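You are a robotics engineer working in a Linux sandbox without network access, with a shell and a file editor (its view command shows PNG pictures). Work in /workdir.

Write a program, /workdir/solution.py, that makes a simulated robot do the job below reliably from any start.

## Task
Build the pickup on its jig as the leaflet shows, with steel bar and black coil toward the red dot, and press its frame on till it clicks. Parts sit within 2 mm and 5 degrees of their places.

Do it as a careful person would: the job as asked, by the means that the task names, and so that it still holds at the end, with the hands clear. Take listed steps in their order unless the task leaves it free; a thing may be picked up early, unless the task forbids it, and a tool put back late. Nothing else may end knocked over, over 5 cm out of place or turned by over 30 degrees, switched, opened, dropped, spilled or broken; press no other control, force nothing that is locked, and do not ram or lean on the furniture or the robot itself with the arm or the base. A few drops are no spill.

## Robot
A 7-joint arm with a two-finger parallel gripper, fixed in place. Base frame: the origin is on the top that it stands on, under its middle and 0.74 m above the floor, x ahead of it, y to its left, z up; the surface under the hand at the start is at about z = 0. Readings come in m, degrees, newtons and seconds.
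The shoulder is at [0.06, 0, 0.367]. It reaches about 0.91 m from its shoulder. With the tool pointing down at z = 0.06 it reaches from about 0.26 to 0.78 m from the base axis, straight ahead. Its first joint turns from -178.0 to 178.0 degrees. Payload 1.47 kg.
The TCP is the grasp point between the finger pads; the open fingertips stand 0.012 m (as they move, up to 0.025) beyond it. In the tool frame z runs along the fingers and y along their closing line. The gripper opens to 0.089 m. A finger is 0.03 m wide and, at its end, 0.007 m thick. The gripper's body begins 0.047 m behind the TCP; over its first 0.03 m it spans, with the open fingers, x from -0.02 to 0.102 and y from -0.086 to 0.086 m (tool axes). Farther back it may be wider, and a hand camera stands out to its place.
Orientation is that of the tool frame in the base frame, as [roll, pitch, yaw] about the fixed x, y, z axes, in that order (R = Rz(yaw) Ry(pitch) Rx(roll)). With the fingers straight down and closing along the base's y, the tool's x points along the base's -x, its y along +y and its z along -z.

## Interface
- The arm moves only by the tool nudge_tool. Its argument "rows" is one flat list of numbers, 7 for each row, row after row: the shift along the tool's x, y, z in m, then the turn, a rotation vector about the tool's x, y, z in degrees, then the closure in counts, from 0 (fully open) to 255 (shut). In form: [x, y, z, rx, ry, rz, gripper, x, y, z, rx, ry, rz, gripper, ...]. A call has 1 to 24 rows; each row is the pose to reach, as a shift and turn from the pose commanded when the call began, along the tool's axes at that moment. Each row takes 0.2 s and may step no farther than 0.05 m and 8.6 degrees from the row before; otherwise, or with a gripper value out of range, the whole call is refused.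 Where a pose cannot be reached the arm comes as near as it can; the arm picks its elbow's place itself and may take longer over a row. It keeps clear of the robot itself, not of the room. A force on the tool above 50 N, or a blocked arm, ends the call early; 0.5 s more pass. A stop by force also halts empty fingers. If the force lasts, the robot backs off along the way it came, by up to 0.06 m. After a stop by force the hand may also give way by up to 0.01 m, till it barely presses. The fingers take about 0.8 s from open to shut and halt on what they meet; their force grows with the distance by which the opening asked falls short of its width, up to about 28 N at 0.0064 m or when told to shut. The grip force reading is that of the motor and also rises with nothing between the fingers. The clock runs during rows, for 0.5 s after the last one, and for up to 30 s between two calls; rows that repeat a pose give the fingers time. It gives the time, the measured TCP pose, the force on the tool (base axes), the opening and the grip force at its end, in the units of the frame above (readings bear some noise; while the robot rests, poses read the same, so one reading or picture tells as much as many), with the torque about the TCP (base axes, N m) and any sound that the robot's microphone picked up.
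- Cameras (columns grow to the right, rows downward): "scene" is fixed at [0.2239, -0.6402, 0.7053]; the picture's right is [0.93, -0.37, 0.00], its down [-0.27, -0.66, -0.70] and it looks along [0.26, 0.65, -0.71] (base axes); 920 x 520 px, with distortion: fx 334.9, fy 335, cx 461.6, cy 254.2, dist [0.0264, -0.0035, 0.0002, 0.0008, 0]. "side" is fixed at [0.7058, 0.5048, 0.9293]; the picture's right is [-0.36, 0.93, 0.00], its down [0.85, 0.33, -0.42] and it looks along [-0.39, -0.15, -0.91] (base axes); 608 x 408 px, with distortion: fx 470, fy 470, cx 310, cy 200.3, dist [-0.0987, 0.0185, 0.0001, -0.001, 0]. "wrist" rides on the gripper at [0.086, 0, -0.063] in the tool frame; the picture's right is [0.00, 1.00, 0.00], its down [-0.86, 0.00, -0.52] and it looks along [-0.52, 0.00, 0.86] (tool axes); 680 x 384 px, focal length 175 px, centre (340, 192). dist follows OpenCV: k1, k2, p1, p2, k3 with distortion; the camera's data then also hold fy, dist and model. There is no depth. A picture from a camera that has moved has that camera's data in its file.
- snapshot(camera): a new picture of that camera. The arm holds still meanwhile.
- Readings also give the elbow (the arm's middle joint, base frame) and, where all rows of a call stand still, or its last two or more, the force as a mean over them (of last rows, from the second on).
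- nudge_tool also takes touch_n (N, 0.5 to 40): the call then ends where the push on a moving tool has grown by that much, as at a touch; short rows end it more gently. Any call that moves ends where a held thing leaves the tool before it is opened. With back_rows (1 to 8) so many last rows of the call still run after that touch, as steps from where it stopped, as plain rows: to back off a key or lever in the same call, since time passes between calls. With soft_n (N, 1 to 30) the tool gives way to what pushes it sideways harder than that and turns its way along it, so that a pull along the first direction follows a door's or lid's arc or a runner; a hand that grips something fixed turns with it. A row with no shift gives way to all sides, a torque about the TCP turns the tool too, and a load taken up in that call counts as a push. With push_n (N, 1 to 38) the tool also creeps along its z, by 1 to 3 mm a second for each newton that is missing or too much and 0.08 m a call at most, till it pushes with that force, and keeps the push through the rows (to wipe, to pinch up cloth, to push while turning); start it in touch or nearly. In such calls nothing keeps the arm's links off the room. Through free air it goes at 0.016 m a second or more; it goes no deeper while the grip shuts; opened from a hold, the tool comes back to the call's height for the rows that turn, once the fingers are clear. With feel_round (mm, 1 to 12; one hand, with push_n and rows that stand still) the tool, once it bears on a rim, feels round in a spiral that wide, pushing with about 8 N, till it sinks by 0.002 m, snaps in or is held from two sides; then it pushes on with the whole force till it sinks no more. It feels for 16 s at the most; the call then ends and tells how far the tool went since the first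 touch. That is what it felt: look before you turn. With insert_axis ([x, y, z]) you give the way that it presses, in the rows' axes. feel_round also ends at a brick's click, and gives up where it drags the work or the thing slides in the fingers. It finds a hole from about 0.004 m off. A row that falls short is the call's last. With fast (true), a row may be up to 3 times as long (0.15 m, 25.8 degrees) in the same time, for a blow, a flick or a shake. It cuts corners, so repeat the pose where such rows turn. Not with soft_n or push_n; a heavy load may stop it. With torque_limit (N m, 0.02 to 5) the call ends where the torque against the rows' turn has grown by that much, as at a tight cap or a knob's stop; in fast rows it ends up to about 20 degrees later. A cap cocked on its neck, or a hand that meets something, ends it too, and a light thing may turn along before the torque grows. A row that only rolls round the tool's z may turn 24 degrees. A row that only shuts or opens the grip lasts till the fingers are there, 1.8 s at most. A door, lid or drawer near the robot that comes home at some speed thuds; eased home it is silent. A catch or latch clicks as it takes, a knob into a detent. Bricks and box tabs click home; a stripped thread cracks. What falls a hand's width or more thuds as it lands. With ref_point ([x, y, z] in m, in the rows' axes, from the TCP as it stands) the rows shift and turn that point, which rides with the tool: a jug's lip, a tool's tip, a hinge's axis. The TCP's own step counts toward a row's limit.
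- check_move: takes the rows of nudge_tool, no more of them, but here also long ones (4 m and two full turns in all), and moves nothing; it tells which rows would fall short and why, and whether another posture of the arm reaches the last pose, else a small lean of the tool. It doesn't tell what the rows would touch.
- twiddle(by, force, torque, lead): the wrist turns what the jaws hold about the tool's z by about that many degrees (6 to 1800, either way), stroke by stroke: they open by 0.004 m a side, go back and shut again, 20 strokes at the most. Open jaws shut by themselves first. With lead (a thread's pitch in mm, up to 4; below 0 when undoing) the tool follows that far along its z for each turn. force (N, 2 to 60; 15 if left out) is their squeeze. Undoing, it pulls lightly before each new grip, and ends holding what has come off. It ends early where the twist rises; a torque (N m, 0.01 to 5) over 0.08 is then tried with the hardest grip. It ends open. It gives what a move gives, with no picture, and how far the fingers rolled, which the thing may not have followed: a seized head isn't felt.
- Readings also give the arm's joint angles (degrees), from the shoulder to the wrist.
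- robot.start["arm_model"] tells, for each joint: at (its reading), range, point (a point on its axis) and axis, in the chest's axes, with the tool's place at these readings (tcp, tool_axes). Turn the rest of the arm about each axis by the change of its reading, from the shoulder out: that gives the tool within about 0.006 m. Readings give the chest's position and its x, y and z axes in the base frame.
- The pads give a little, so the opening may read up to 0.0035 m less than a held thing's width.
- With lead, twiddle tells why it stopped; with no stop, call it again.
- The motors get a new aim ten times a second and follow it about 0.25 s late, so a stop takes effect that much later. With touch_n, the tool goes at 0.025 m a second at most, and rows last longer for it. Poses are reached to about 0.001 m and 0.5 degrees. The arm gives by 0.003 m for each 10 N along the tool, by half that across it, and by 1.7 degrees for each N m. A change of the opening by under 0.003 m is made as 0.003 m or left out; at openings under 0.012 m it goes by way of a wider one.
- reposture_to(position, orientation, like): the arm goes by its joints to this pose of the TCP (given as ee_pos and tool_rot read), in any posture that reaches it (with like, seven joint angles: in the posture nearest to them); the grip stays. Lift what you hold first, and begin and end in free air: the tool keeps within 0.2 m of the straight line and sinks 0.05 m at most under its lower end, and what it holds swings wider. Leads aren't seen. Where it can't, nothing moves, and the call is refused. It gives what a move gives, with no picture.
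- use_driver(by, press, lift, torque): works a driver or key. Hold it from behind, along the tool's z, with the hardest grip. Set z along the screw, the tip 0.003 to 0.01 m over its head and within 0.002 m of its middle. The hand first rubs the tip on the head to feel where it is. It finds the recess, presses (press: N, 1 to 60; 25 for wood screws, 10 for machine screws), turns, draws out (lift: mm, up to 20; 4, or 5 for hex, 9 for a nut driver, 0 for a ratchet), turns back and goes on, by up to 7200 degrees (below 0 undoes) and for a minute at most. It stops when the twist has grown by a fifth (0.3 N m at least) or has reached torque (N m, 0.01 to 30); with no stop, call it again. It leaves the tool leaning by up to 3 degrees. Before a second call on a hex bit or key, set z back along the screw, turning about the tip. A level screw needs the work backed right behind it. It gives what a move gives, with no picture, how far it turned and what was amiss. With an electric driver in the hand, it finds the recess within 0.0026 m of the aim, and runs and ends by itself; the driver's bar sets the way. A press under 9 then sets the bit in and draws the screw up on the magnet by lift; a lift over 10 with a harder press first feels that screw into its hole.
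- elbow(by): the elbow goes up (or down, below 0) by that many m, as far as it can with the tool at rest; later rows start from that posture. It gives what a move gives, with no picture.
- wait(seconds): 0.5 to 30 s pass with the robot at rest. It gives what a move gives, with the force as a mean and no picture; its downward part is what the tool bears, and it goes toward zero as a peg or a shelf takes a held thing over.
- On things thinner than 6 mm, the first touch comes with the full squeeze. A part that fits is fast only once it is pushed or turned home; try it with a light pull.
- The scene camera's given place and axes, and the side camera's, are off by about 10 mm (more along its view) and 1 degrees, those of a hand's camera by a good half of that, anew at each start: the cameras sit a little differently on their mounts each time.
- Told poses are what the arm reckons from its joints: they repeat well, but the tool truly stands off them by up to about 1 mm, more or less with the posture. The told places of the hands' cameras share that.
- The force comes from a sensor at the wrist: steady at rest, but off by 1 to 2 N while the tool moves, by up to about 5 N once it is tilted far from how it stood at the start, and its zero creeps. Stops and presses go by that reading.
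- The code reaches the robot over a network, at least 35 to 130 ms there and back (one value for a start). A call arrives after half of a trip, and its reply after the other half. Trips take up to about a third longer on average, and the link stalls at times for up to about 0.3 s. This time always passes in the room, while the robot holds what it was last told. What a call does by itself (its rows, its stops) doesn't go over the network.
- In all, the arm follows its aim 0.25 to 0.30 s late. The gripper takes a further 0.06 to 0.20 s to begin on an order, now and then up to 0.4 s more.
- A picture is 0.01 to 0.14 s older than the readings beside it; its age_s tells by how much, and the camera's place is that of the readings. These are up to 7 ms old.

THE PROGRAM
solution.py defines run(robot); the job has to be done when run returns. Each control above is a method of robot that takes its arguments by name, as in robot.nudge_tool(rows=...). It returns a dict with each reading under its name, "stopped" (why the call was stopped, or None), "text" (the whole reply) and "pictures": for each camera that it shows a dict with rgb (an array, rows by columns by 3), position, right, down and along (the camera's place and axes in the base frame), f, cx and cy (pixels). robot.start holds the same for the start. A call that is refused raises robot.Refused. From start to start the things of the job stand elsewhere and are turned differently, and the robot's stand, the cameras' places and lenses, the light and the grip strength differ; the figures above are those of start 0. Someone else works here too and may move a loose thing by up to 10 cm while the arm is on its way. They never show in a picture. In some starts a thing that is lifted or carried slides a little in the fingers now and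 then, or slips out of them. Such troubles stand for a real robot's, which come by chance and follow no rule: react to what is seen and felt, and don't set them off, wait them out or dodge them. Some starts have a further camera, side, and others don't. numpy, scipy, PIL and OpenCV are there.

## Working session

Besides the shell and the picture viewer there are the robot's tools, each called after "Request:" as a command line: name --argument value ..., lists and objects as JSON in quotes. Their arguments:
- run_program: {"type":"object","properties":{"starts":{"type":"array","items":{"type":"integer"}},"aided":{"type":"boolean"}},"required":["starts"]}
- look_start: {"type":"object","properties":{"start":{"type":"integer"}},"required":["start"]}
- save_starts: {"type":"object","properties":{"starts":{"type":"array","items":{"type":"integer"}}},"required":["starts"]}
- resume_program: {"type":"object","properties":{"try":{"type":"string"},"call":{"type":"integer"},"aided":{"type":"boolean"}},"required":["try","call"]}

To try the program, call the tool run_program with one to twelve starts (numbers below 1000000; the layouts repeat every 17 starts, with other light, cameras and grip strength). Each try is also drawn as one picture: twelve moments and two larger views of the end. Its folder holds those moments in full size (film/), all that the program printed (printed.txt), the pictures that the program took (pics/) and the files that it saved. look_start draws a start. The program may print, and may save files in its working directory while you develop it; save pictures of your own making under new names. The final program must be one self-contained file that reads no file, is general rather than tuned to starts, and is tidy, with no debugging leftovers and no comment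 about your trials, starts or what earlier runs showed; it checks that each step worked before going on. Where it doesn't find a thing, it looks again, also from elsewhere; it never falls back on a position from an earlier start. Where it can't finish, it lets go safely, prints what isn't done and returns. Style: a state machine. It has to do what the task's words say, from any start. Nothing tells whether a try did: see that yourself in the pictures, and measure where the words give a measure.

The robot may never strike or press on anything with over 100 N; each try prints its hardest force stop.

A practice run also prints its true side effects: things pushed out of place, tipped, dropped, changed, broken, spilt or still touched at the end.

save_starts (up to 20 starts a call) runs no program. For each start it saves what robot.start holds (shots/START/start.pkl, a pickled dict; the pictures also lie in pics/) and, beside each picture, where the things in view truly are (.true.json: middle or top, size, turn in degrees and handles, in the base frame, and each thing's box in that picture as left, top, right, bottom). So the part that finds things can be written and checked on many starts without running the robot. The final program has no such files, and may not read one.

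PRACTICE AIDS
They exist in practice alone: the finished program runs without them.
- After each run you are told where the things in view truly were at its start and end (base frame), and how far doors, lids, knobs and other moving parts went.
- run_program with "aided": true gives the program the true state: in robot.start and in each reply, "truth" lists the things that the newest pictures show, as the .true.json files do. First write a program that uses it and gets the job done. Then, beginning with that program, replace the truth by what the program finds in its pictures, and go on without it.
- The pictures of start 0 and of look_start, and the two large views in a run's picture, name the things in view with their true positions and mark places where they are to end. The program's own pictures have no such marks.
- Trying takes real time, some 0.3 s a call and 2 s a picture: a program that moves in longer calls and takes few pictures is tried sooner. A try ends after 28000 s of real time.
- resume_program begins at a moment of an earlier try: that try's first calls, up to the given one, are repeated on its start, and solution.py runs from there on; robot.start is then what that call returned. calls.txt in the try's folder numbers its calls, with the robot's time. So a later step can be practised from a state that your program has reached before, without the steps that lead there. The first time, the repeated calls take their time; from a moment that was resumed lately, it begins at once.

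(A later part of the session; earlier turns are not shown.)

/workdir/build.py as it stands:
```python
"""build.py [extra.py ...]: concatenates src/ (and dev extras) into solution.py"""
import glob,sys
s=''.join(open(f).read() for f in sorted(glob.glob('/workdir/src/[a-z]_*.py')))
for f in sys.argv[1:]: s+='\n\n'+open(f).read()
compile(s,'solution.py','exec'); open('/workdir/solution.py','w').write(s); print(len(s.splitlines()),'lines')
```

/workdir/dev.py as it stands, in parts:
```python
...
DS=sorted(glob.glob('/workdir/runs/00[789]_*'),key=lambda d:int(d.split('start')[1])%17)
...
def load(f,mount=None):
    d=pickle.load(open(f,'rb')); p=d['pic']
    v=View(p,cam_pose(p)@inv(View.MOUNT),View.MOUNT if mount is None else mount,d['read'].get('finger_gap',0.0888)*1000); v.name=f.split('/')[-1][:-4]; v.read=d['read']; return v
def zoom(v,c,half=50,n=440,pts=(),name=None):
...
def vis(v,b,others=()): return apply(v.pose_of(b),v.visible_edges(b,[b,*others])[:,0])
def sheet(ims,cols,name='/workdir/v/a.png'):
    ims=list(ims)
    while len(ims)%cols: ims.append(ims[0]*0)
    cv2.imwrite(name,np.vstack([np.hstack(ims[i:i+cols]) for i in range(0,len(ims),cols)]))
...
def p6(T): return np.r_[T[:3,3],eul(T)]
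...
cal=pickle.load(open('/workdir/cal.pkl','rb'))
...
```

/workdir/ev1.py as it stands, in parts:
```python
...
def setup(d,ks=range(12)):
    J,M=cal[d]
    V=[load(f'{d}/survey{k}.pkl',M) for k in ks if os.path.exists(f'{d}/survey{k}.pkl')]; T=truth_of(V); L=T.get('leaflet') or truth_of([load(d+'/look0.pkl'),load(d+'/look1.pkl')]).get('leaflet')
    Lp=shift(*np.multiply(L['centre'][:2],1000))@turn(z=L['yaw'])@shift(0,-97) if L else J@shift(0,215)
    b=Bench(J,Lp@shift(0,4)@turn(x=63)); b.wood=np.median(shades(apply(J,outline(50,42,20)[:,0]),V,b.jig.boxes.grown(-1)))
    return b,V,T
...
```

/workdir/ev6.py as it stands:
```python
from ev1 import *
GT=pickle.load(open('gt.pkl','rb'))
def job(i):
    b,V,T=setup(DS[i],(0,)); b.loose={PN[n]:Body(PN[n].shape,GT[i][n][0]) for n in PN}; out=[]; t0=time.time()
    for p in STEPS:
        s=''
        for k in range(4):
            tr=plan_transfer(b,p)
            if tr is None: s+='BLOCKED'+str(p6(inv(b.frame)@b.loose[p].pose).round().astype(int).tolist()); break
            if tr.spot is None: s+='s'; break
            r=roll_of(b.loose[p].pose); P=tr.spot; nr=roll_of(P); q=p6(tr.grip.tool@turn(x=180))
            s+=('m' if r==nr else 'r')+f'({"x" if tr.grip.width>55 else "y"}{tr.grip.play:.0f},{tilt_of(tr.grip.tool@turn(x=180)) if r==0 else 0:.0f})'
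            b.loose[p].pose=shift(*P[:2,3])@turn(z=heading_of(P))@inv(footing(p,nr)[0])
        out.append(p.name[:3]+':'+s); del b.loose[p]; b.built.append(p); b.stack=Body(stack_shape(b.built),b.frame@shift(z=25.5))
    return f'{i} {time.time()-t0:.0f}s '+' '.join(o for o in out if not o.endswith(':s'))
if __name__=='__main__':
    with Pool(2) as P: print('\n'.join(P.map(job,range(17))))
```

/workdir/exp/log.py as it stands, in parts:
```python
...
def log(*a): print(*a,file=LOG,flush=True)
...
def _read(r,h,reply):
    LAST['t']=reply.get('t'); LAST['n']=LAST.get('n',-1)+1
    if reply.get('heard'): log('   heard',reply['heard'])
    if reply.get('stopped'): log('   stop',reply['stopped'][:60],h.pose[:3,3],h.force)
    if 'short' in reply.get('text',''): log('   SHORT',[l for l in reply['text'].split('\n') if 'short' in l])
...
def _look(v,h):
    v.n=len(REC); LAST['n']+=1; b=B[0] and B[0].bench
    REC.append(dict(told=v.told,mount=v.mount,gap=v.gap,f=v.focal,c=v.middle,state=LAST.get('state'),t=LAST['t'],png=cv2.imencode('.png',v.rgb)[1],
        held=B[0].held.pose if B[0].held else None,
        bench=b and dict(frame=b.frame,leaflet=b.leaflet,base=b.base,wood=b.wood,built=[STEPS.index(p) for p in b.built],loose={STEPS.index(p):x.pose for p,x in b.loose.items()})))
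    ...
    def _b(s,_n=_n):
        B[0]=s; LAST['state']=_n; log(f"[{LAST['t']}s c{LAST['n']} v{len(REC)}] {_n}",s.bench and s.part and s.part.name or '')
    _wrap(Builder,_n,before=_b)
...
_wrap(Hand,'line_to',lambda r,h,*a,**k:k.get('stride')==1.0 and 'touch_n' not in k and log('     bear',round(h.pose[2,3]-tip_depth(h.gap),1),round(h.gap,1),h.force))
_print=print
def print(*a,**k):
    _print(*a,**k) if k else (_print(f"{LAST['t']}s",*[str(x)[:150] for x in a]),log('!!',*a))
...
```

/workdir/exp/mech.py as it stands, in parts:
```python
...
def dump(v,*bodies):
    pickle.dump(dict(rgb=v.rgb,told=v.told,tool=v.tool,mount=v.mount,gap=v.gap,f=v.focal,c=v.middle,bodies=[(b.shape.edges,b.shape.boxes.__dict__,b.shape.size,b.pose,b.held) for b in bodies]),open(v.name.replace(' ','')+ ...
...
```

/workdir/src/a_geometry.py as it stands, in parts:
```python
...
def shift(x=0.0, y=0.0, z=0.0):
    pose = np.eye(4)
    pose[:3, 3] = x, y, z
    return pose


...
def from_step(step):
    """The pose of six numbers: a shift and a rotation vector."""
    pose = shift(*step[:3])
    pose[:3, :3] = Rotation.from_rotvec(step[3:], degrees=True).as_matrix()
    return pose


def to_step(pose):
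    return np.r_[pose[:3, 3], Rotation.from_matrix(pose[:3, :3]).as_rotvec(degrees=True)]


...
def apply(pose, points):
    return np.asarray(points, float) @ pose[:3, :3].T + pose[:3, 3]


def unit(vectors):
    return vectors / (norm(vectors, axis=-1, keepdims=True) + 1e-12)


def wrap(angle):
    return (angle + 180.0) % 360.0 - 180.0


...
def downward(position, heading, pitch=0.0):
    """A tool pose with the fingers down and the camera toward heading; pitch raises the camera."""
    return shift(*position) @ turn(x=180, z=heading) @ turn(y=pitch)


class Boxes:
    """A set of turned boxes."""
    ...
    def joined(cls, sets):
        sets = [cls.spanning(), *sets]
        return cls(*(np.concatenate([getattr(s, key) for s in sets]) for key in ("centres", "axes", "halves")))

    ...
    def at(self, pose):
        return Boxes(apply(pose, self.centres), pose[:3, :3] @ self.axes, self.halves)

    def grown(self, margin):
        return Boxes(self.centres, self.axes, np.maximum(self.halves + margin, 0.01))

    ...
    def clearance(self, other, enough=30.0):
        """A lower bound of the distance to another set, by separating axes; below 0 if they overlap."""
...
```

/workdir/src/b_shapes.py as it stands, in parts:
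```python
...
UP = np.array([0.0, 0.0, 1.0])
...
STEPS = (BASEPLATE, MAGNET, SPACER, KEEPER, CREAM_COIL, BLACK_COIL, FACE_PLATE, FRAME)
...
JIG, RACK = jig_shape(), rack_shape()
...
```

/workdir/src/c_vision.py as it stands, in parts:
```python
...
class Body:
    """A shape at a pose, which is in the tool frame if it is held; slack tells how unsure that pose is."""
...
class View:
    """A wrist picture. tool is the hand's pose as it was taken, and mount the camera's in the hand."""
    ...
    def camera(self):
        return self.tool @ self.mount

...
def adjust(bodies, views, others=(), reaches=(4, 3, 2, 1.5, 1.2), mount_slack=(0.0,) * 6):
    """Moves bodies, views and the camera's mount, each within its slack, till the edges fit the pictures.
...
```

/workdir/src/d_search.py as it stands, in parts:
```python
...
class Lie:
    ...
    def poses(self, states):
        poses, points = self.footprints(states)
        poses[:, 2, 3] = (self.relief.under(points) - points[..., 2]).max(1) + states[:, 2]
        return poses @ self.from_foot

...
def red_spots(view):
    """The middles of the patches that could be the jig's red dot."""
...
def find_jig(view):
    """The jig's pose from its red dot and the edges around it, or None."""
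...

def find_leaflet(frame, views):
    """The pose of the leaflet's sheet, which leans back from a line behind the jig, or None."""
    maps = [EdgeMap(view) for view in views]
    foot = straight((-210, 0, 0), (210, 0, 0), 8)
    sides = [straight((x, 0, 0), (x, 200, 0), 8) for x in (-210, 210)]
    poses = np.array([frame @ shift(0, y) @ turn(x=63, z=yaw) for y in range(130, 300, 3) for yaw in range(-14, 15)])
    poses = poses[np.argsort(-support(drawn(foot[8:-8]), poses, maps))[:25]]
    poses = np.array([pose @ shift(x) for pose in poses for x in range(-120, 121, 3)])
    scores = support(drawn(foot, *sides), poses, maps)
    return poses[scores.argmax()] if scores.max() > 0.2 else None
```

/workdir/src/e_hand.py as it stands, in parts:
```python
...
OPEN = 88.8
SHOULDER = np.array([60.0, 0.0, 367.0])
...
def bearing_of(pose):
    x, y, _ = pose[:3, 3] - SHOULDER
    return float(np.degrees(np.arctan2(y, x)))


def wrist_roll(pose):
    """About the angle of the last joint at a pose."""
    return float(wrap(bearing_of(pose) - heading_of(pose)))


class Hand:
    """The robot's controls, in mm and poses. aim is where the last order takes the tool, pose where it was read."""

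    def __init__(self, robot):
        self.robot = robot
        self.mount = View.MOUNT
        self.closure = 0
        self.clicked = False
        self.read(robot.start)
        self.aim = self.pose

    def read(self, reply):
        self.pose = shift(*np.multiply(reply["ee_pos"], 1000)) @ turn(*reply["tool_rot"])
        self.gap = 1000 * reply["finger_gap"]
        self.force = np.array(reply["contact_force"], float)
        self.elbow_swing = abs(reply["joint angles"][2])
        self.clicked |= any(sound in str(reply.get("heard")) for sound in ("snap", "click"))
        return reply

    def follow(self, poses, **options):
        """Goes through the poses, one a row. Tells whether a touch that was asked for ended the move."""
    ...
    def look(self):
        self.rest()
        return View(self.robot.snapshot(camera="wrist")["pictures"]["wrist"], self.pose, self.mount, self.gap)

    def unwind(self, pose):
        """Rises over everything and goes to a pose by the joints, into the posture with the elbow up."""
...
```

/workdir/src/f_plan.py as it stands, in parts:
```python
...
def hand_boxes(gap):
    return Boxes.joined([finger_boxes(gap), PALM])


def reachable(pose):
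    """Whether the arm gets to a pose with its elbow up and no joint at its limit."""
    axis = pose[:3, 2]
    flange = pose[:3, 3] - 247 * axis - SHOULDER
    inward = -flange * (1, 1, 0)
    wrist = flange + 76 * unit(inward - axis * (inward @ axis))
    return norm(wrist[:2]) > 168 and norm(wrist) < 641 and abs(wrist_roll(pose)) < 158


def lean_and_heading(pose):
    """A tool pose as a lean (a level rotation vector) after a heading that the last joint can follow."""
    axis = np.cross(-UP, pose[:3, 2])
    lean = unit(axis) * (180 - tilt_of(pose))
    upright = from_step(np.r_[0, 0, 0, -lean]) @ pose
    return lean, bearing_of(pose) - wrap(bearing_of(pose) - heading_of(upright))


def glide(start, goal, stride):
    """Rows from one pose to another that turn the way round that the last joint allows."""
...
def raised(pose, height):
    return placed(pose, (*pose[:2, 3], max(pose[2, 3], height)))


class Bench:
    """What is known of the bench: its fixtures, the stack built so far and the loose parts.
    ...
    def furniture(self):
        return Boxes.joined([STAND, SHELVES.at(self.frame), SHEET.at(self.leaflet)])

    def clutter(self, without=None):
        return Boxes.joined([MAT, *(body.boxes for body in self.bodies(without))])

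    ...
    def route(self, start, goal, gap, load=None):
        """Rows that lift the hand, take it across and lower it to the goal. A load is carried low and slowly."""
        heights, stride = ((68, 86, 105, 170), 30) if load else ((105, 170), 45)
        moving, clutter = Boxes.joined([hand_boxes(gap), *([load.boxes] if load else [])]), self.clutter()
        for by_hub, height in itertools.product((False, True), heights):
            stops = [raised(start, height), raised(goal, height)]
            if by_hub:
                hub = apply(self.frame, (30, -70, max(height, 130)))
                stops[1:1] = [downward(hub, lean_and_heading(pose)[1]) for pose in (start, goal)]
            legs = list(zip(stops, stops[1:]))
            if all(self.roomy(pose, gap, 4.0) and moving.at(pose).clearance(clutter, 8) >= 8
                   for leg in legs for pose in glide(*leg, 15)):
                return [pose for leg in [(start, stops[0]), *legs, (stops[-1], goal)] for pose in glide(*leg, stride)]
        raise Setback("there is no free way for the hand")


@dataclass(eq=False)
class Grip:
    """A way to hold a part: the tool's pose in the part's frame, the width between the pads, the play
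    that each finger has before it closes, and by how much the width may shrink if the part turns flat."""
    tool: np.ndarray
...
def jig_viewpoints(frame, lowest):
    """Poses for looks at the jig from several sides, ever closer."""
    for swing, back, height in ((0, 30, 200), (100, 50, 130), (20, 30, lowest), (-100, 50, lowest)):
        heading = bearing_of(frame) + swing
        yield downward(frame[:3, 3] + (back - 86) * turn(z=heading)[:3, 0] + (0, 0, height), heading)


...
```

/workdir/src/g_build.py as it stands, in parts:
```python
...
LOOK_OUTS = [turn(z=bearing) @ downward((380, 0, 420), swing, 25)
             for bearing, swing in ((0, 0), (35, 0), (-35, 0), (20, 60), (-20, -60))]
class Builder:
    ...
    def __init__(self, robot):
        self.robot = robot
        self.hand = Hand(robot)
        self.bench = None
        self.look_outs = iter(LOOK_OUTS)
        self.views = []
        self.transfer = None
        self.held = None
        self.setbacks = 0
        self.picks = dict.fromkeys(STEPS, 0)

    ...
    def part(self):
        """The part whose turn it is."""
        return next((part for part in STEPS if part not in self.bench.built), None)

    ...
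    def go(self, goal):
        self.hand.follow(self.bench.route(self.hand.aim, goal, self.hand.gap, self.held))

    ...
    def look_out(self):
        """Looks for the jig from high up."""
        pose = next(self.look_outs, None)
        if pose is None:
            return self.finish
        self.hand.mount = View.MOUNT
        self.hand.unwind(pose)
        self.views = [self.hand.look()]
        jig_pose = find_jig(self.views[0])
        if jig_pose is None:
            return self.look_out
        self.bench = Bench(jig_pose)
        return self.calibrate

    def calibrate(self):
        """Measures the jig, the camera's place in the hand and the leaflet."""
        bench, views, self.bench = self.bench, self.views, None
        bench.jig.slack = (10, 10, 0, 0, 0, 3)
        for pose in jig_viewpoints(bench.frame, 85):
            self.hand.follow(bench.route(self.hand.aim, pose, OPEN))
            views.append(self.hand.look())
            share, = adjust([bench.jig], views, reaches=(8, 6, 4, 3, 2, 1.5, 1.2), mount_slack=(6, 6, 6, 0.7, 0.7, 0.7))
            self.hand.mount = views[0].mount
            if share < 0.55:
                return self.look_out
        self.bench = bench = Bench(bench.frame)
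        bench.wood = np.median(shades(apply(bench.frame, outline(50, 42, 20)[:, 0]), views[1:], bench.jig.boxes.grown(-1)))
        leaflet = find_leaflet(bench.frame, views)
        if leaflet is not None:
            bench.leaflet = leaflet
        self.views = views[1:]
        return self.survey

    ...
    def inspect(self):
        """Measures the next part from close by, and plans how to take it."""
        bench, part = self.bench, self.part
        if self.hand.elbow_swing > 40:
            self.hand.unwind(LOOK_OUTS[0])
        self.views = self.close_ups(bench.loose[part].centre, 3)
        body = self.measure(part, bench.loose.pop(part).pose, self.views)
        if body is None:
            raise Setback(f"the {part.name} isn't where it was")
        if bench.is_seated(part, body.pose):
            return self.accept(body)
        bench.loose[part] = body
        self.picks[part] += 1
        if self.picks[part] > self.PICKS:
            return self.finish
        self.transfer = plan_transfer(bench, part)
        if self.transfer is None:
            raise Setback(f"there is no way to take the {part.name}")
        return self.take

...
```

```bash
cd /workdir && cat >> dev.py <<'EOF'
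def rec(run):
    """views of a logged run; each has .rec and .bench"""
    d=run if os.path.isdir(str(run)) else glob.glob(f'/workdir/runs/{run}*')[0]
    out=[]
    for n,r in enumerate(pickle.load(open(d+'/rec.pkl','rb'))):
        v=View(dict(rgb=cv2.imdecode(r['png'],1),f=r['f'],cx=r['c'][0],cy=r['c'][1]),r['told'],r['mount'],r['gap']); v.rec=r; v.name=f"{n} {r['state']}"; v.bench=None
        if r['bench']:
            q=r['bench']; b=Bench(q['frame']); b.leaflet=q['leaflet']; b.base=q['base']; b.wood=q['wood']; b.built=[STEPS[i] for i in q['built']]; b.loose={STEPS[i]:Body(STEPS[i].shape,P) for i,P in q['loose'].items()}; v.bench=b
        out.append(v)
    return out
EOF
sed -i 's/b=Bench(J,Lp@shift(0,4)@turn(x=63)); /b=Bench(J); b.leaflet=Lp@shift(0,4)@turn(x=63); /' ev1.py
sed -i 's/; b.stack=Body(stack_shape(b.built),b.frame@shift(z=25.5))//' ev6.py
export OMP_NUM_THREADS=1; cat > t1.py <<'EOF'
from dev import *
V=rec('019')
for p in LOOK_OUTS:
    axis=p[:3,2]; fl=p[:3,3]-247*axis-SHOULDER; inw=-fl*(1,1,0); w=fl+76*unit(inw-axis*(inw@axis)); print(reachable(p),w,norm(w[:2]),axis)
b=V[-1].bench
print(p6(b.frame),p6(inv(b.frame)@b.leaflet))
for v in V:
    p=v.told; axis=p[:3,2]; fl=p[:3,3]-247*axis-SHOULDER; inw=-fl*(1,1,0); w=fl+76*unit(inw-axis*(inw@axis))
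    print(v.name,p6(p),round(norm(w[:2])),round(wrist_roll(p)))
EOF
python3 t1.py; cat runs/019_start41/printed.txt | head -20
```

```text
False [146.73   0.   244.74] 146.7338975352622 [ 0.42 -0.   -0.91]
False [117.33 108.83 245.18] 160.03131371117968 [ 0.35  0.24 -0.91]
False [ 117.33 -108.83  245.18] 160.03131371117965 [ 0.35 -0.24 -0.91]
True [203.46  23.36 269.  ] 204.79689990609359 [ 0.07  0.42 -0.91]
True [203.46 -23.36 269.  ] 204.79689990609364 [ 0.07 -0.42 -0.91]
[499.64  97.14   0.     0.     0.    -0.06] [-29.98 197.95  -0.    63.     0.     2.  ]
0 look_out [379.7   0.  419.8 180.  -25.1   0.1] 146 0
1 look_out [311.1 217.7 419.9 179.8 -24.9  35. ] 160 6
2 look_out [357.2 129.8 419.6 179.8 -24.9  80. ] 204 -56
3 calibrate [ 453.7   80.6  199.9 -179.9    0.2   11.8] 327 0
4 calibrate [522.8  57.5 130.2 179.9  -0.2 111. ] 390 -104
5 calibrate [461.7  61.2  84.8 179.8   0.   31.6] 330 -23
6 calibrate [507.7 127.3  85.2 179.9   0.1 -88.2] 390 104
7 survey [669.2 -13.2 169.6 179.9  -0.1 -90.2] 534 89
8 survey [670.6 175.7 170.6 179.9  -0.1 -90.2] 560 106
9 survey [ 330.   178.8  169.1 -179.9    0.   -90.2] 247 124
10 survey [ 329.7  -12.9  168.8 -179.9    0.   -90.2] 194 87
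11 survey [ 329.4  -13.3  170.2 -180.    -0.2   90.2] 194 -93
12 survey [ 329.8  178.2  169.7 -179.9    0.2   90.1] 248 -57
13 survey [669.9 175.7 171.3 179.9   0.   89.6] 558 -74
14 survey [669.4 -13.  169.3 179.9   0.   90.3] 533 -92
6.6s Setback in 'calibrate': there is no free way for the hand
14.6s Setback in 'calibrate': there is no free way for the hand
17.6s Setback in 'look_out': it found no way there; nothing moved
101.5s Setback in 'inspect': there is no free way for the hand
103.5s Setback in 'survey': there is no free way for the hand
105.5s Setback in 'survey': there is no free way for the hand
107.4s Setback in 'survey': there is no free way for the hand
109.4s Setback in 'survey': there is no free way for the hand
111.4s Setback in 'survey': there is no free way for the hand
113.3s Setback in 'survey': there is no free way for the hand
115.3s Setback in 'survey': there is no free way for the hand
117.3s Setback in 'survey': there is no free way for the hand
119.4s Setback in 'survey': there is no free way for the hand
121.3s Setback in 'survey': there is no free way for the hand
123.3s Setback in 'survey': there is no free way for the hand
125.3s Setback in 'survey': there is no free way for the hand
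127.2s Setback in 'survey': there is no free way for the hand
129.2s Setback in 'survey': there is no free way for the hand
131.2s Setback in 'survey': there is no free way for the hand
133.2s Setback in 'survey': there is no free way for the hand
```

View /workdir/runs/019_start41/film.png

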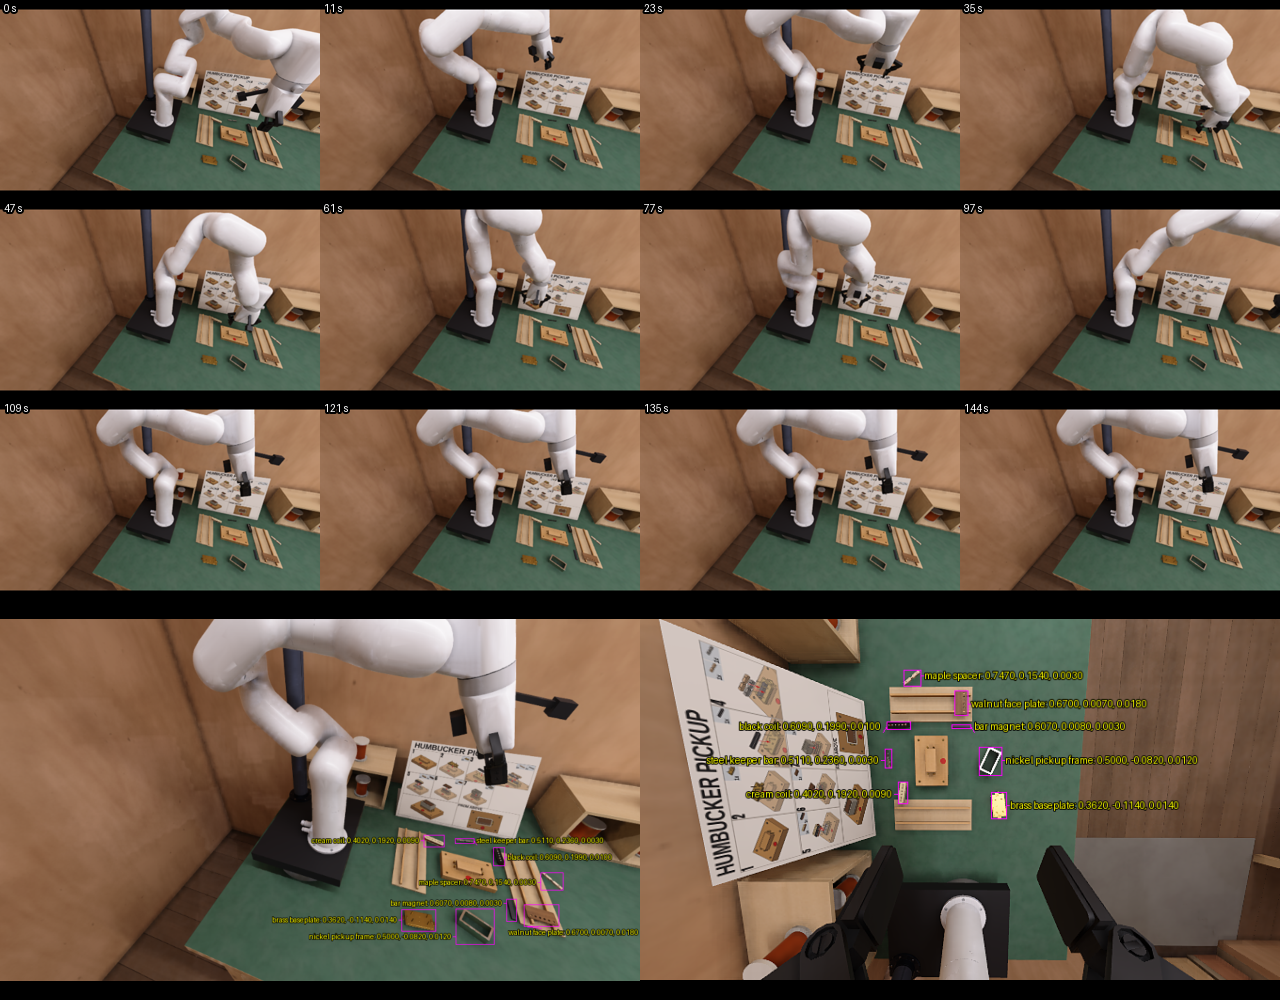

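```bash
cd /workdir && python3 - <<'EOF'
import re
s=open('src/f_plan.py').read()
s=s.replace("return norm(wrist[:2]) > 168 and norm(wrist) < 641 and abs(wrist_roll(pose)) < 158","return norm(wrist[:2]) > 135 and 168 < norm(wrist) < 641 and abs(wrist_roll(pose)) < 158")
a=s.index("        heights, stride = ((68"); b=s.index("\n\n@dataclass(eq=False)\nclass Grip")
s=s[:a]+'''        heights, stride = ((68, 86, 105, 170), 30) if load else ((105, 170), 45)
        moving = Boxes.joined([hand_boxes(gap), *([load.boxes] if load else [])])
        around, routes = Boxes.joined([self.clutter().grown(4), self.furniture()]), []
        for by_hub, height in itertools.product((False, True), heights):
            stops = [raised(start, height), raised(goal, height)]
            if by_hub:
                hub = apply(self.frame, (30, -70, max(height, 130)))
                stops[1:1] = [downward(hub, lean_and_heading(pose)[1]) for pose in (start, goal)]
            hazard = sum(4 - moving.at(pose).clearance(around, 4) + (not reachable(pose))
                         for leg in itertools.pairwise(stops) for pose in [leg[0], *glide(*leg, 15)])
            routes.append((hazard, [start, *stops, goal]))
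            if hazard == 0:
                break
        stops = min(routes, key=lambda route: route[0])[1]
        return [pose for leg in itertools.pairwise(stops) for pose in glide(*leg, stride)]
'''+s[b:]
s=s.replace('"""Rows that lift the hand, take it across and lower it to the goal. A load is carried low and slowly."""','"""Rows that lift the hand, take it across by the freest way and lower it. A load is carried low and slowly."""')
open('src/f_plan.py','w').write(s)
s=open('exp/log.py').read()
s=s.replace("LAST['t']=reply.get('t');","LAST['q']=reply.get('joint angles'); LAST['t']=reply.get('t');")
s=s.replace("""[{LAST['t']}s c{LAST['n']} v{len(REC)}] {_n}",s.bench and s.part and s.part.name or '')""","""[{LAST['t']}s c{LAST['n']} v{len(REC)}] {_n}",s.bench and s.part and s.part.name or '','q',np.round(LAST['q']).astype(int))""")
s=s.replace("REC.append(dict(told","REC.append(dict(q=LAST['q'],told")
open('exp/log.py','w').write(s)
EOF
python3 build.py exp/log.py
```

```text
1625 lines
```

Request:
run_program --starts '[41]'

```text
start 41: the program ran to its end; ended at 3921 s after 2351 calls; force stops 0; side effects: none; picture: runs/020_start41/film.png
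truly, at the start (base frame, m): brass baseplate middle [0.362, -0.114, 0.014], turned -172.0 degrees; bar magnet middle [0.607, 0.008, 0.003], turned 89.0 degrees; steel keeper bar middle [0.511, 0.236, 0.003], turned 10.0 degrees; maple spacer middle [0.747, 0.154, 0.003], turned 127.0 degrees; black coil middle [0.609, 0.199, 0.01], turned 92.0 degrees; cream coil middle [0.402, 0.192, 0.009], turned 172.0 degrees; walnut face plate middle [0.67, 0.007, 0.018], turned 0.0 degrees; nickel pickup frame middle [0.5, -0.082, 0.012], turned 155.0 degrees
truly, at the end (base frame, m): brass baseplate middle [0.362, -0.114, 0.014], turned -172.0 degrees; bar magnet middle [0.607, 0.008, 0.003], turned 89.0 degrees; steel keeper bar middle [0.511, 0.236, 0.003], turned 10.0 degrees; maple spacer middle [0.747, 0.154, 0.003], turned 127.0 degrees; black coil middle [0.609, 0.199, 0.01], turned 92.0 degrees; cream coil middle [0.402, 0.192, 0.009], turned 172.0 degrees; walnut face plate middle [0.67, 0.007, 0.018], turned 0.0 degrees; nickel pickup frame middle [0.5, -0.082, 0.012], turned 155.0 degrees
158.3s Setback in 'inspect': the baseplate isn't where it was
319.4s Setback in 'inspect': the baseplate isn't where it was
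480.7s Setback in 'inspect': the baseplate isn't where it was
635.7s Setback in 'inspect': the baseplate isn't where it was
789.6s Setback in 'inspect': the baseplate isn't where it was
941.3s Setback in 'inspect': the baseplate isn't where it was
1094.0s Setback in 'inspect': the baseplate isn't where it was
1249.5s Setback in 'inspect': the baseplate isn't where it was
1404.7s Setback in 'inspect': the baseplate isn't where it was
1557.3s Setback in 'inspect': the baseplate isn't where it was
1716.2s Setback in 'inspect': the baseplate isn't where it was
1867.0s Setback in 'inspect': the baseplate isn't where it was
2026.4s Setback in 'inspect': the baseplate isn't where it was
2185.3s Setback in 'inspect': the baseplate isn't where it was
2338.2s Setback in 'inspect': the baseplate isn't where it was
2496.2s Setback in 'inspect': the baseplate isn't where it was
2656.0s Setback in 'inspect': the baseplate isn't where it was
2811.5s Setback in 'inspect': the baseplate isn't where it was
2967.6s Setback in 'inspect': the baseplate isn't where it was
3127.7s Setback in 'inspect': the baseplate isn't where it was
3289.5s Setback in 'inspect': the baseplate isn't where it was
3443.8s Setback in 'inspect': the baseplate isn't where it was
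3599.3s Setback in 'inspect': the baseplate isn't where it was
3757.8s Setback in 'inspect': the baseplate isn't where it was
3919.1s Setback in 'inspect': the baseplate isn't where it was
3919.1s Not done: the baseplate isn't in its seat; the magnet isn't in its seat; the spacer isn't in its seat; the steel bar isn't in its seat; the cream coil
views 576 real 2707 cpu 744
```

```bash
cd /workdir && head -40 runs/020_start41/log.txt | cut -c1-260
```

```text
[0.0s c0 v0] look_out  q [-98 -53  66 125  47  86 131]
[6.6s c5 v1] calibrate baseplate q [  1 -53  -1 152  -1  57   1]
   share [87]
   share [71]
   share [77]
   share [66]
[27.5s c20 v5] survey baseplate q [ 36  26 -18 132  19  25  91]
   found baseplate:[-130, -206, 3, 4, 4, -170] magnet:[107, -88, 0, -1, 1, 89] spacer:[250, 71, 0, 15, 0, -54] steel bar:[185, -112, 21, 101, -3, 0] cream coil:None black coil:None face plate:None frame:[2, -168, 4, -8, -2, 155]
   found baseplate:[-136, -209, 0, -3, 0, 9] magnet:[107, -88, 0, 1, -1, -91] spacer:None steel bar:[-95, 100, 6, 88, -6, 173] cream coil:None black coil:None face plate:None frame:[1, -178, 0, 0, 0, 155]
[115.7s c80 v21] inspect baseplate q [ 153  -66 -133   54  -44   74  -31]
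   SHORT ['out of reach, approached as far as the arm can: row 4 (row 4: the arm is stretched; short by 0.018 m and 0.0 degrees)']
   examine 0.04 [-128.8 -195.2    3.3   -4.8   -2.4 -171.6]
!! Setback in 'inspect': the baseplate isn't where it was
[158.3s c96 v24] recover baseplate q [  4  10 -22 160  17  12 146]
[161.6s c98 v24] survey baseplate q [  7  -4 -30 160  -5  23 161]
   found baseplate:[-132, -204, 4, 10, 4, -167] magnet:None spacer:[249, 71, 0, -16, 0, 128] steel bar:[178, -112, 23, 101, -3, 0] cream coil:None black coil:[134, 92, 18, 96, -4, -88] face plate:None frame:[3, -169, 5, -7, 2, 157]
   found baseplate:[-136, -209, 1, -4, 1, 8] magnet:None spacer:None steel bar:[-95, 100, 6, 90, -6, 172] cream coil:None black coil:None face plate:None frame:[2, -177, 1, -2, -1, 155]
[276.0s c175 v44] inspect baseplate q [ 152  -65 -134   55  -43   74  -30]
   SHORT ['out of reach, approached as far as the arm can: row 4 (row 4: the arm is stretched; short by 0.011 m and 0.0 degrees)']
   examine 0.05 [-128.8 -195.     3.2   -5.1   -1.6 -171.6]
!! Setback in 'inspect': the baseplate isn't where it was
[319.4s c191 v47] recover baseplate q [  4  10 -23 160  17  12 146]
[322.7s c193 v47] survey baseplate q [  7  -4 -31 160  -5  23 161]
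   found baseplate:[-131, -204, 4, 13, 5, -167] magnet:[107, -78, 2, 0, -3, -92] spacer:[246, 67, 3, 75, 0, 128] steel bar:[161, -113, 22, 101, -3, 0] cream coil:None black coil:None face plate:None frame:[0, -168, 7, -6, -6, 153]
   found baseplate:[-136, -209, 0, 4, 0, -172] magnet:None spacer:None steel bar:[-94, 99, 6, 89, -7, 173] cream coil:None black coil:None face plate:None frame:[2, -177, 1, -1, 0, 155]
[436.3s c271 v67] inspect baseplate q [ 152  -66 -133   55  -44   74  -30]
   SHORT ['out of reach, approached as far as the arm can: row 4 (row 4: the arm is stretched; short by 0.011 m and 0.0 degrees)']
   examine 0.04 [-129.3 -195.1    3.7    4.7    2.4    8.5]
!! Setback in 'inspect': the baseplate isn't where it was
[480.7s c287 v70] recover baseplate q [  4  10 -22 159  17  12 145]
[483.9s c289 v70] survey baseplate q [  7  -4 -31 160  -6  23 161]
   found baseplate:[-130, -203, 6, -12, -7, 14] magnet:None spacer:[249, 70, 2, -13, 2, 128] steel bar:[-94, 100, 6, 89, -7, 173] cream coil:None black coil:None face plate:None frame:[0, -166, 8, 8, 8, -25]
   found baseplate:[-136, -209, 1, 5, 0, -173] magnet:None spacer:None steel bar:[-93, 99, 6, 92, -6, 173] cream coil:None black coil:None face plate:None frame:[1, -178, 1, 0, 1, -26]
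[600.1s c366 v90] inspect baseplate q [ 13  63 -39  56  36  72 -61]
   examine 0.07 [-134.7 -193.8    3.5    0.2   -3.4 -170.8]
!! Setback in 'inspect': the baseplate isn't where it was
[635.7s c377 v93] recover baseplate q [ 59  37 -70 152  72  36  66]
[639.0s c379 v93] survey baseplate q [ 75  35 -89 155  60  42  74]
   found baseplate:[-130, -203, 4, 10, 4, -169] magnet:None spacer:[250, 71, 0, 16, 0, -53] steel bar:[173, -113, 22, 101, -2, -1] cream coil:None black coil:None face plate:None frame:[3, -169, 5, -6, 3, 157]
   found baseplate:[-136, -209, 0, -3, 0, 8] magnet:None spacer:None steel bar:[-94, 99, 6, 88, -6, 173] cream coil:None black coil:None face plate:None frame:[2, -178, 1, 0, 1, 156]
```

```bash
cd /workdir && export OMP_NUM_THREADS=1; python3 - <<'EOF'
import pickle
R=pickle.load(open('runs/020_start41/rec.pkl','rb')); pickle.dump(R[:48],open('runs/020_start41/rec.pkl','wb'))
EOF
du -sh runs/020_start41; rm -rf runs/020_start41/pics; df -h . | tail -1
cat > t1.py <<'EOF'
from dev import *
V=rec('020'); G=rec('019')
print('good',to_step(inv(View.MOUNT)@G[-1].mount),p6(G[-1].bench.frame))
print('bad',to_step(inv(View.MOUNT)@V[10].mount),p6(V[10].bench.frame))
for v in V[:5]: v.mount=View.MOUNT
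J=Body(JIG,find_jig(V[0]),(10,10,0,0,0,3)); print(p6(J.pose))
ims=[]
for k in range(1,5):
    V[k].mount=V[0].mount
    ims.append(zoom(V[k],J.centre,110,400,[vis(V[k],J)],name='before'))
    sh=adjust([J],V[:k+1],reaches=(8,6,4,3,2,1.5,1.2),mount_slack=(6,6,6,.7,.7,.7))
    print(sh,to_step(inv(View.MOUNT)@V[0].mount),p6(J.pose))
for k in range(1,5): ims.append(zoom(V[k],J.centre,110,400,[vis(V[k],J)]))
sheet(ims,4)
for d in DS: print(d[-12:],to_step(inv(View.MOUNT)@cal[d][1]))
EOF
python3 t1.py
```

```text
210M	runs/020_start41
/dev/vda        252G  2.9G   79G   4% /
good [-5.03 -2.53  4.01  0.35 -0.53  0.18] [499.64  97.14   0.     0.     0.    -0.06]
bad [-0.74  5.32  8.89  0.54  0.04 -0.63] [493.4   89.79  -0.     0.    -0.     0.91]
[496.13  90.03   0.     0.     0.     0.  ]
[0.87] [-0.44  3.91  8.33  0.3  -0.16 -0.03] [492.94  89.91   0.     0.     0.     0.31]
[0.71] [-1.03  4.43  8.95  0.27 -0.18 -0.21] [491.87  90.76   0.     0.     0.     0.46]
[0.77] [-2.13  5.65  9.23  0.46  0.09 -0.5 ] [492.09  89.9   -0.    -0.    -0.     0.82]
[0.66] [-0.74  5.32  8.89  0.54  0.04 -0.63] [493.4   89.79  -0.     0.    -0.     0.91]
s/007_start0 [-5.91 -0.34 -2.51  0.02 -0.03 -0.12]
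/008_start18 [-2.25 -2.47 -6.   -0.18 -0.29 -0.39]
/008_start19 [-0.94 -2.64 -4.29  0.71 -0.07  0.36]
/009_start20 [ 3.51 -1.68  3.72 -0.7  -0.03  0.19]
/008_start21 [-2.51 -0.8  -6.61  0.03 -0.06  0.44]
s/007_start5 [ 1.12 -1.07 -0.47 -0.24 -0.57 -0.22]
/008_start23 [ 5.78  1.44 -5.7   0.25  0.16 -0.2 ]
/008_start24 [ 1.34 -2.04 -8.75  0.23 -0.15 -0.54]
/008_start25 [-0.59  0.16 -7.37  0.01 -0.04  0.07]
/008_start26 [ 2.23  1.53 -7.74 -0.05  0.41  0.31]
/008_start27 [-6.63  1.94  2.1   0.07 -0.14 -0.01]
/008_start28 [-3.83  4.12 -1.75 -0.26 -0.34 -0.6 ]
/008_start29 [5.05 1.15 3.48 0.27 0.1  0.39]
/008_start30 [-0.27 -0.75 18.56  0.02  0.38  0.29]
/008_start31 [ 4.23  1.14  7.69 -0.05  0.3  -0.23]
/009_start32 [ 1.68 -6.54  6.86 -0.21 -0.29 -0.3 ]
/009_start33 [ 4.78  0.99 -3.24  0.23 -0.43  0.54]
```

View /workdir/v/a.png

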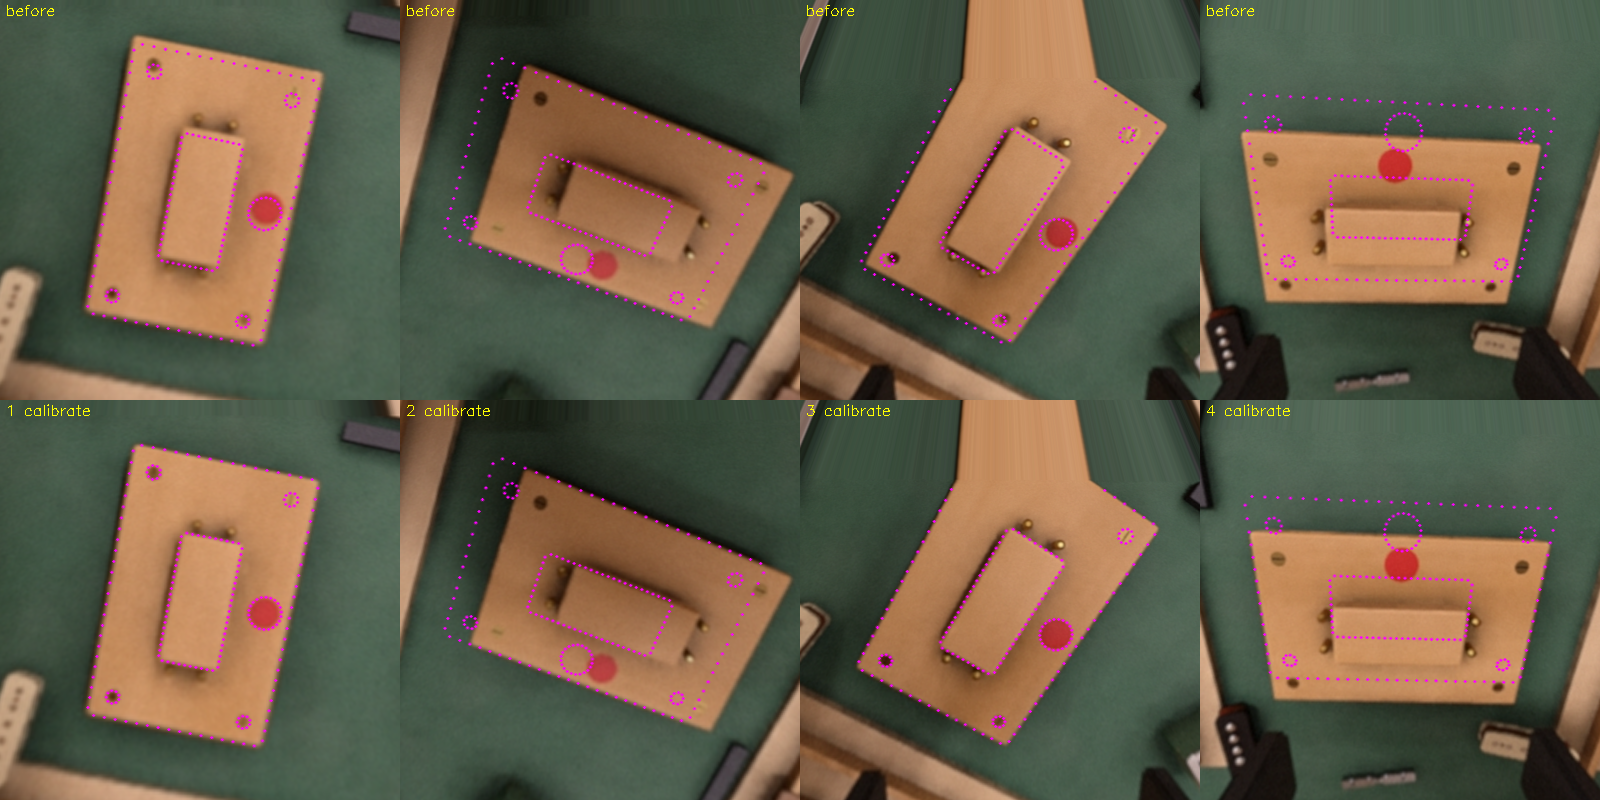

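```bash
cd /workdir && export OMP_NUM_THREADS=1; python3 - <<'EOF'
s=open('src/d_search.py').read()
s=s.replace('''def find_leaflet(''','''def fit_jig(guess, views):
    """The jig's pose and the camera's mount that fit views from several sides, and the share of edges found.

    The camera is first shifted in the hand till the sightings of the red dot come together.
    """
    dot = apply(guess, (0, -36, 20))
    matrix, vector = [np.eye(5) / 8], [np.zeros(5)]
    for view in views:
        for spot in red_spots(view):
            if norm(spot - dot) < 50:
                ray = spot - view.camera[:3, 3]
                slide = (np.eye(3) - np.outer(ray / ray[2], UP)) @ view.camera[:3, :3]
                matrix.append(np.c_[np.eye(2), -slide[:2]] * 200 / norm(ray))
                vector.append((spot - dot)[:2] * 200 / norm(ray))
    x, y, *offset = np.linalg.lstsq(np.concatenate(matrix), np.concatenate(vector), rcond=None)[0]
    for view in views:
        view.mount = view.mount @ shift(*offset)
    jig = Body(JIG, shift(x, y) @ guess, (10, 10, 0, 0, 0, 3))
    for reaches in ((8, 6, 4, 3), (4, 3, 2, 1.5, 1.2)):
        share, = adjust([jig], views, reaches=reaches, mount_slack=(6, 6, 6, 0.7, 0.7, 0.7))
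    return jig.pose, views[0].mount, share


def find_leaflet(''')
open('src/d_search.py','w').write(s)
s=open('src/g_build.py').read()
a=s.index("        jig_pose = find_jig(self.views[0])"); b=s.index("        bench.wood = ")
s=s[:a]+'''        self.jig_guess = find_jig(self.views[0])
        return self.look_out if self.jig_guess is None else self.calibrate

    def calibrate(self):
        """Measures the jig, the camera's place in the hand and the leaflet."""
        views = self.views
        for pose in jig_viewpoints(self.jig_guess, 85):
            self.hand.follow(Bench(self.jig_guess).route(self.hand.aim, pose, OPEN))
            views.append(self.hand.look())
        jig_pose, self.hand.mount, share = fit_jig(self.jig_guess, views)
        if share < 0.72:
            return self.look_out
        self.bench = bench = Bench(jig_pose)
'''+s[b:]
s=s.replace("        self.bench = None\n        self.look_outs","        self.jig_guess = None\n        self.bench = None\n        self.look_outs")
s=s.replace('''        if self.hand.elbow_swing > 40:
            self.hand.unwind(LOOK_OUTS[0])
''','''        if self.hand.twist > 60:
            self.go(LOOK_OUTS[0])
            self.hand.unwind(LOOK_OUTS[0])
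''')
open('src/g_build.py','w').write(s)
s=open('src/e_hand.py').read()
s=s.replace('''self.elbow_swing = abs(reply["joint angles"][2])''','''self.twist = abs(wrap(reply["joint angles"][0] - bearing_of(self.pose)))''')
s=s.replace('''    """The robot's controls, in mm and poses. aim is where the last order takes the tool, pose where it was read."""''','''    """The robot's controls, in mm and poses.

    aim is where the last order takes the tool and pose where it was read; twist tells how far the
    shoulder is turned away from the tool.
    """''')
open('src/e_hand.py','w').write(s)
s=open('exp/log.py').read()
s=s.replace("_print=print","Builder.SETBACKS=5\n_print=print")
open('exp/log.py','w').write(s)
EOF
cat > t1.py <<'EOF'
from dev import *
for r,ks in (('020',range(5)),('019',range(2,7))):
    V=[rec(r)[k] for k in ks]
    for v in V: v.mount=View.MOUNT
    J,M,sh=fit_jig(find_jig(V[0]),V); print(sh,to_step(inv(View.MOUNT)@M),p6(J))
rng=np.random.default_rng(0)
for d in DS:
  for big in (0,1):
    M0=View.MOUNT@from_step(rng.normal(size=6)*(5,5,5,.3,.3,.3)*big)
    V=[load(f'{d}/{n}.pkl',M0) for n in ['look0','look1','jig0','jig1','jig2','jig3','jig4'] if os.path.exists(f'{d}/{n}.pkl')]
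    g=find_jig(V[0]); J,M,sh=fit_jig(g,V); print(d[-7:],len(V),round(sh,2),to_step(inv(cal[d][1])@M),to_step(inv(cal[d][0])@J)[[0,1,5]],to_step(inv(g)@J)[[0,1,5]])
EOF
python3 t1.py
```

```text
0.8613065326633166 [-5.5  -2.58  4.16  0.38 -0.16 -0.52] [499.63  97.1    0.     0.     0.     0.7 ]
0.8532818532818532 [-5.02 -2.51  4.01  0.36 -0.53  0.18] [499.63  97.15   0.     0.     0.    -0.06]
_start0 7 0.93 [-0.22 -0.21  0.85 -0.01  0.06 -0.11] [-0.07  0.09  0.11] [3.16 5.18 1.1 ]
_start0 7 0.93 [-0.22 -0.21  0.85 -0.01  0.06 -0.11] [-0.07  0.09  0.11] [ 9.   -0.88  1.1 ]
start18 7 0.94 [ 0.05 -0.44  1.09 -0.05 -0.05  0.05] [ 0.17  0.36 -0.06] [0.07 5.7  0.04]
start18 7 0.94 [ 0.05 -0.44  1.09 -0.05 -0.05  0.05] [ 0.17  0.36 -0.06] [1.66 5.87 0.04]
start19 7 0.2 [ 0.53 -0.51 68.66 -0.54 -0.13 -0.91] [-2.36 26.77  0.82] [ 6.86 27.43  0.78]
start19 7 0.21 [ 0.31 -0.4  68.6  -0.42 -0.04 -0.87] [-2.54 26.75  0.82] [ 4.05 22.94  0.78]
start20 7 0.94 [-0.17 -0.18  0.93  0.01  0.06 -0.15] [-0.04  0.01  0.18] [-4.9  -4.88  0.23]
start20 7 0.94 [-0.17 -0.18  0.93  0.01  0.06 -0.15] [-0.05  0.01  0.18] [-0.54  6.5   0.22]
start21 7 0.93 [-0.17 -0.37  0.81 -0.06  0.05 -0.11] [ 0.06 -0.06  0.11] [1.12 2.61 0.15]
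start21 7 0.93 [-0.17 -0.37  0.81 -0.06  0.05 -0.11] [ 0.06 -0.06  0.11] [ 1.53 -6.77  0.15]
_start5 7 0.91 [-0.23 -0.44  0.89 -0.05  0.04 -0.07] [0.1  0.13 0.07] [-4.03  2.38  1.11]
_start5 7 0.91 [-0.23 -0.44  0.89 -0.05  0.04 -0.07] [0.1  0.13 0.08] [-0.39 16.86  1.11]
start23 7 0.92 [-0.3  -0.44  0.67 -0.04  0.04 -0.08] [-0.05  0.12  0.06] [-0.48 -6.37  0.11]
start23 7 0.92 [-0.3  -0.44  0.67 -0.04  0.04 -0.08] [-0.05  0.12  0.06] [12.17 -7.44  0.12]
start24 7 0.26 [-1.47  0.02 44.99  0.24  0.52 -0.86] [-3.39 17.27  1.07] [ 2.09 17.6   1.14]
start24 7 0.27 [-2.42 -2.81 69.08 -0.41  0.5   0.49] [-2.7  23.25  0.19] [11.61 23.05  0.26]
start25 7 0.91 [-0.24 -0.54  0.39 -0.11  0.09 -0.09] [-0.02  0.02  0.1 ] [-0.49  1.96  0.16]
start25 7 0.91 [-0.24 -0.53  0.39 -0.11  0.09 -0.09] [-0.02  0.02  0.1 ] [-3.13  0.08  0.16]
start26 7 0.92 [-0.19 -0.44  0.53 -0.08  0.05 -0.07] [-0.03 -0.01  0.07] [-2.02 -4.97  0.16]
start26 7 0.92 [-0.19 -0.43  0.53 -0.08  0.05 -0.07] [-0.03 -0.01  0.07] [-8.85  2.48  0.16]
start27 7 0.92 [-0.1  -0.44  0.51 -0.07  0.02 -0.06] [-0.05  0.03  0.05] [ 3.44  6.29 -0.85]
start27 7 0.2 [ 1.34 -0.27 34.56  0.06  0.45 -0.06] [-1.17 14.6  -0.48] [-7.05  7.61  0.62]
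start28 7 0.94 [-0.4  -0.54  0.62 -0.07  0.13 -0.16] [-0.06 -0.17  0.18] [-6.34  5.9   0.25]
start28 7 0.94 [-0.4  -0.53  0.62 -0.07  0.13 -0.16] [-0.06 -0.17  0.18] [-1.11 -4.82  0.25]
start29 7 0.92 [-0.32 -0.57  0.39 -0.1   0.15 -0.24] [ 0.04 -0.24  0.24] [ 0.67 -8.28  0.31]
start29 7 0.92 [-0.32 -0.57  0.39 -0.1   0.15 -0.24] [ 0.04 -0.24  0.25] [  2.38 -10.07   0.32]
start30 7 0.92 [-0.07 -0.16  0.78 -0.    0.05 -0.04] [0.06 0.06 0.04] [-2.35  4.28 -1.02]
start30 7 0.92 [-0.07 -0.15  0.78  0.    0.05 -0.04] [0.06 0.06 0.04] [-0.59 -3.18 -1.02]
start31 7 0.9 [-0.44 -0.51  0.43 -0.08  0.17 -0.27] [-0.13 -0.09  0.31] [-5.16 -9.82  0.34]
start31 7 0.9 [-0.43 -0.51  0.43 -0.08  0.17 -0.27] [-0.13 -0.09  0.31] [-11.47 -14.44   2.33]
start32 7 0.94 [-0.21 -0.27  0.91 -0.02  0.04 -0.1 ] [-0.02  0.12  0.07] [3.31 0.62 0.18]
start32 7 0.94 [-0.21 -0.27  0.91 -0.02  0.04 -0.1 ] [-0.02  0.12  0.07] [11.75 -7.15  0.18]
start33 7 0.91 [-0.63 -0.35  0.19 -0.06  0.3  -0.46] [-0.32 -0.03  0.52] [ 2.92 -3.72  0.5 ]
start33 7 0.91 [-0.62 -0.35  0.19 -0.06  0.3  -0.45] [-0.32 -0.04  0.52] [  5.22 -11.01   0.49]
```

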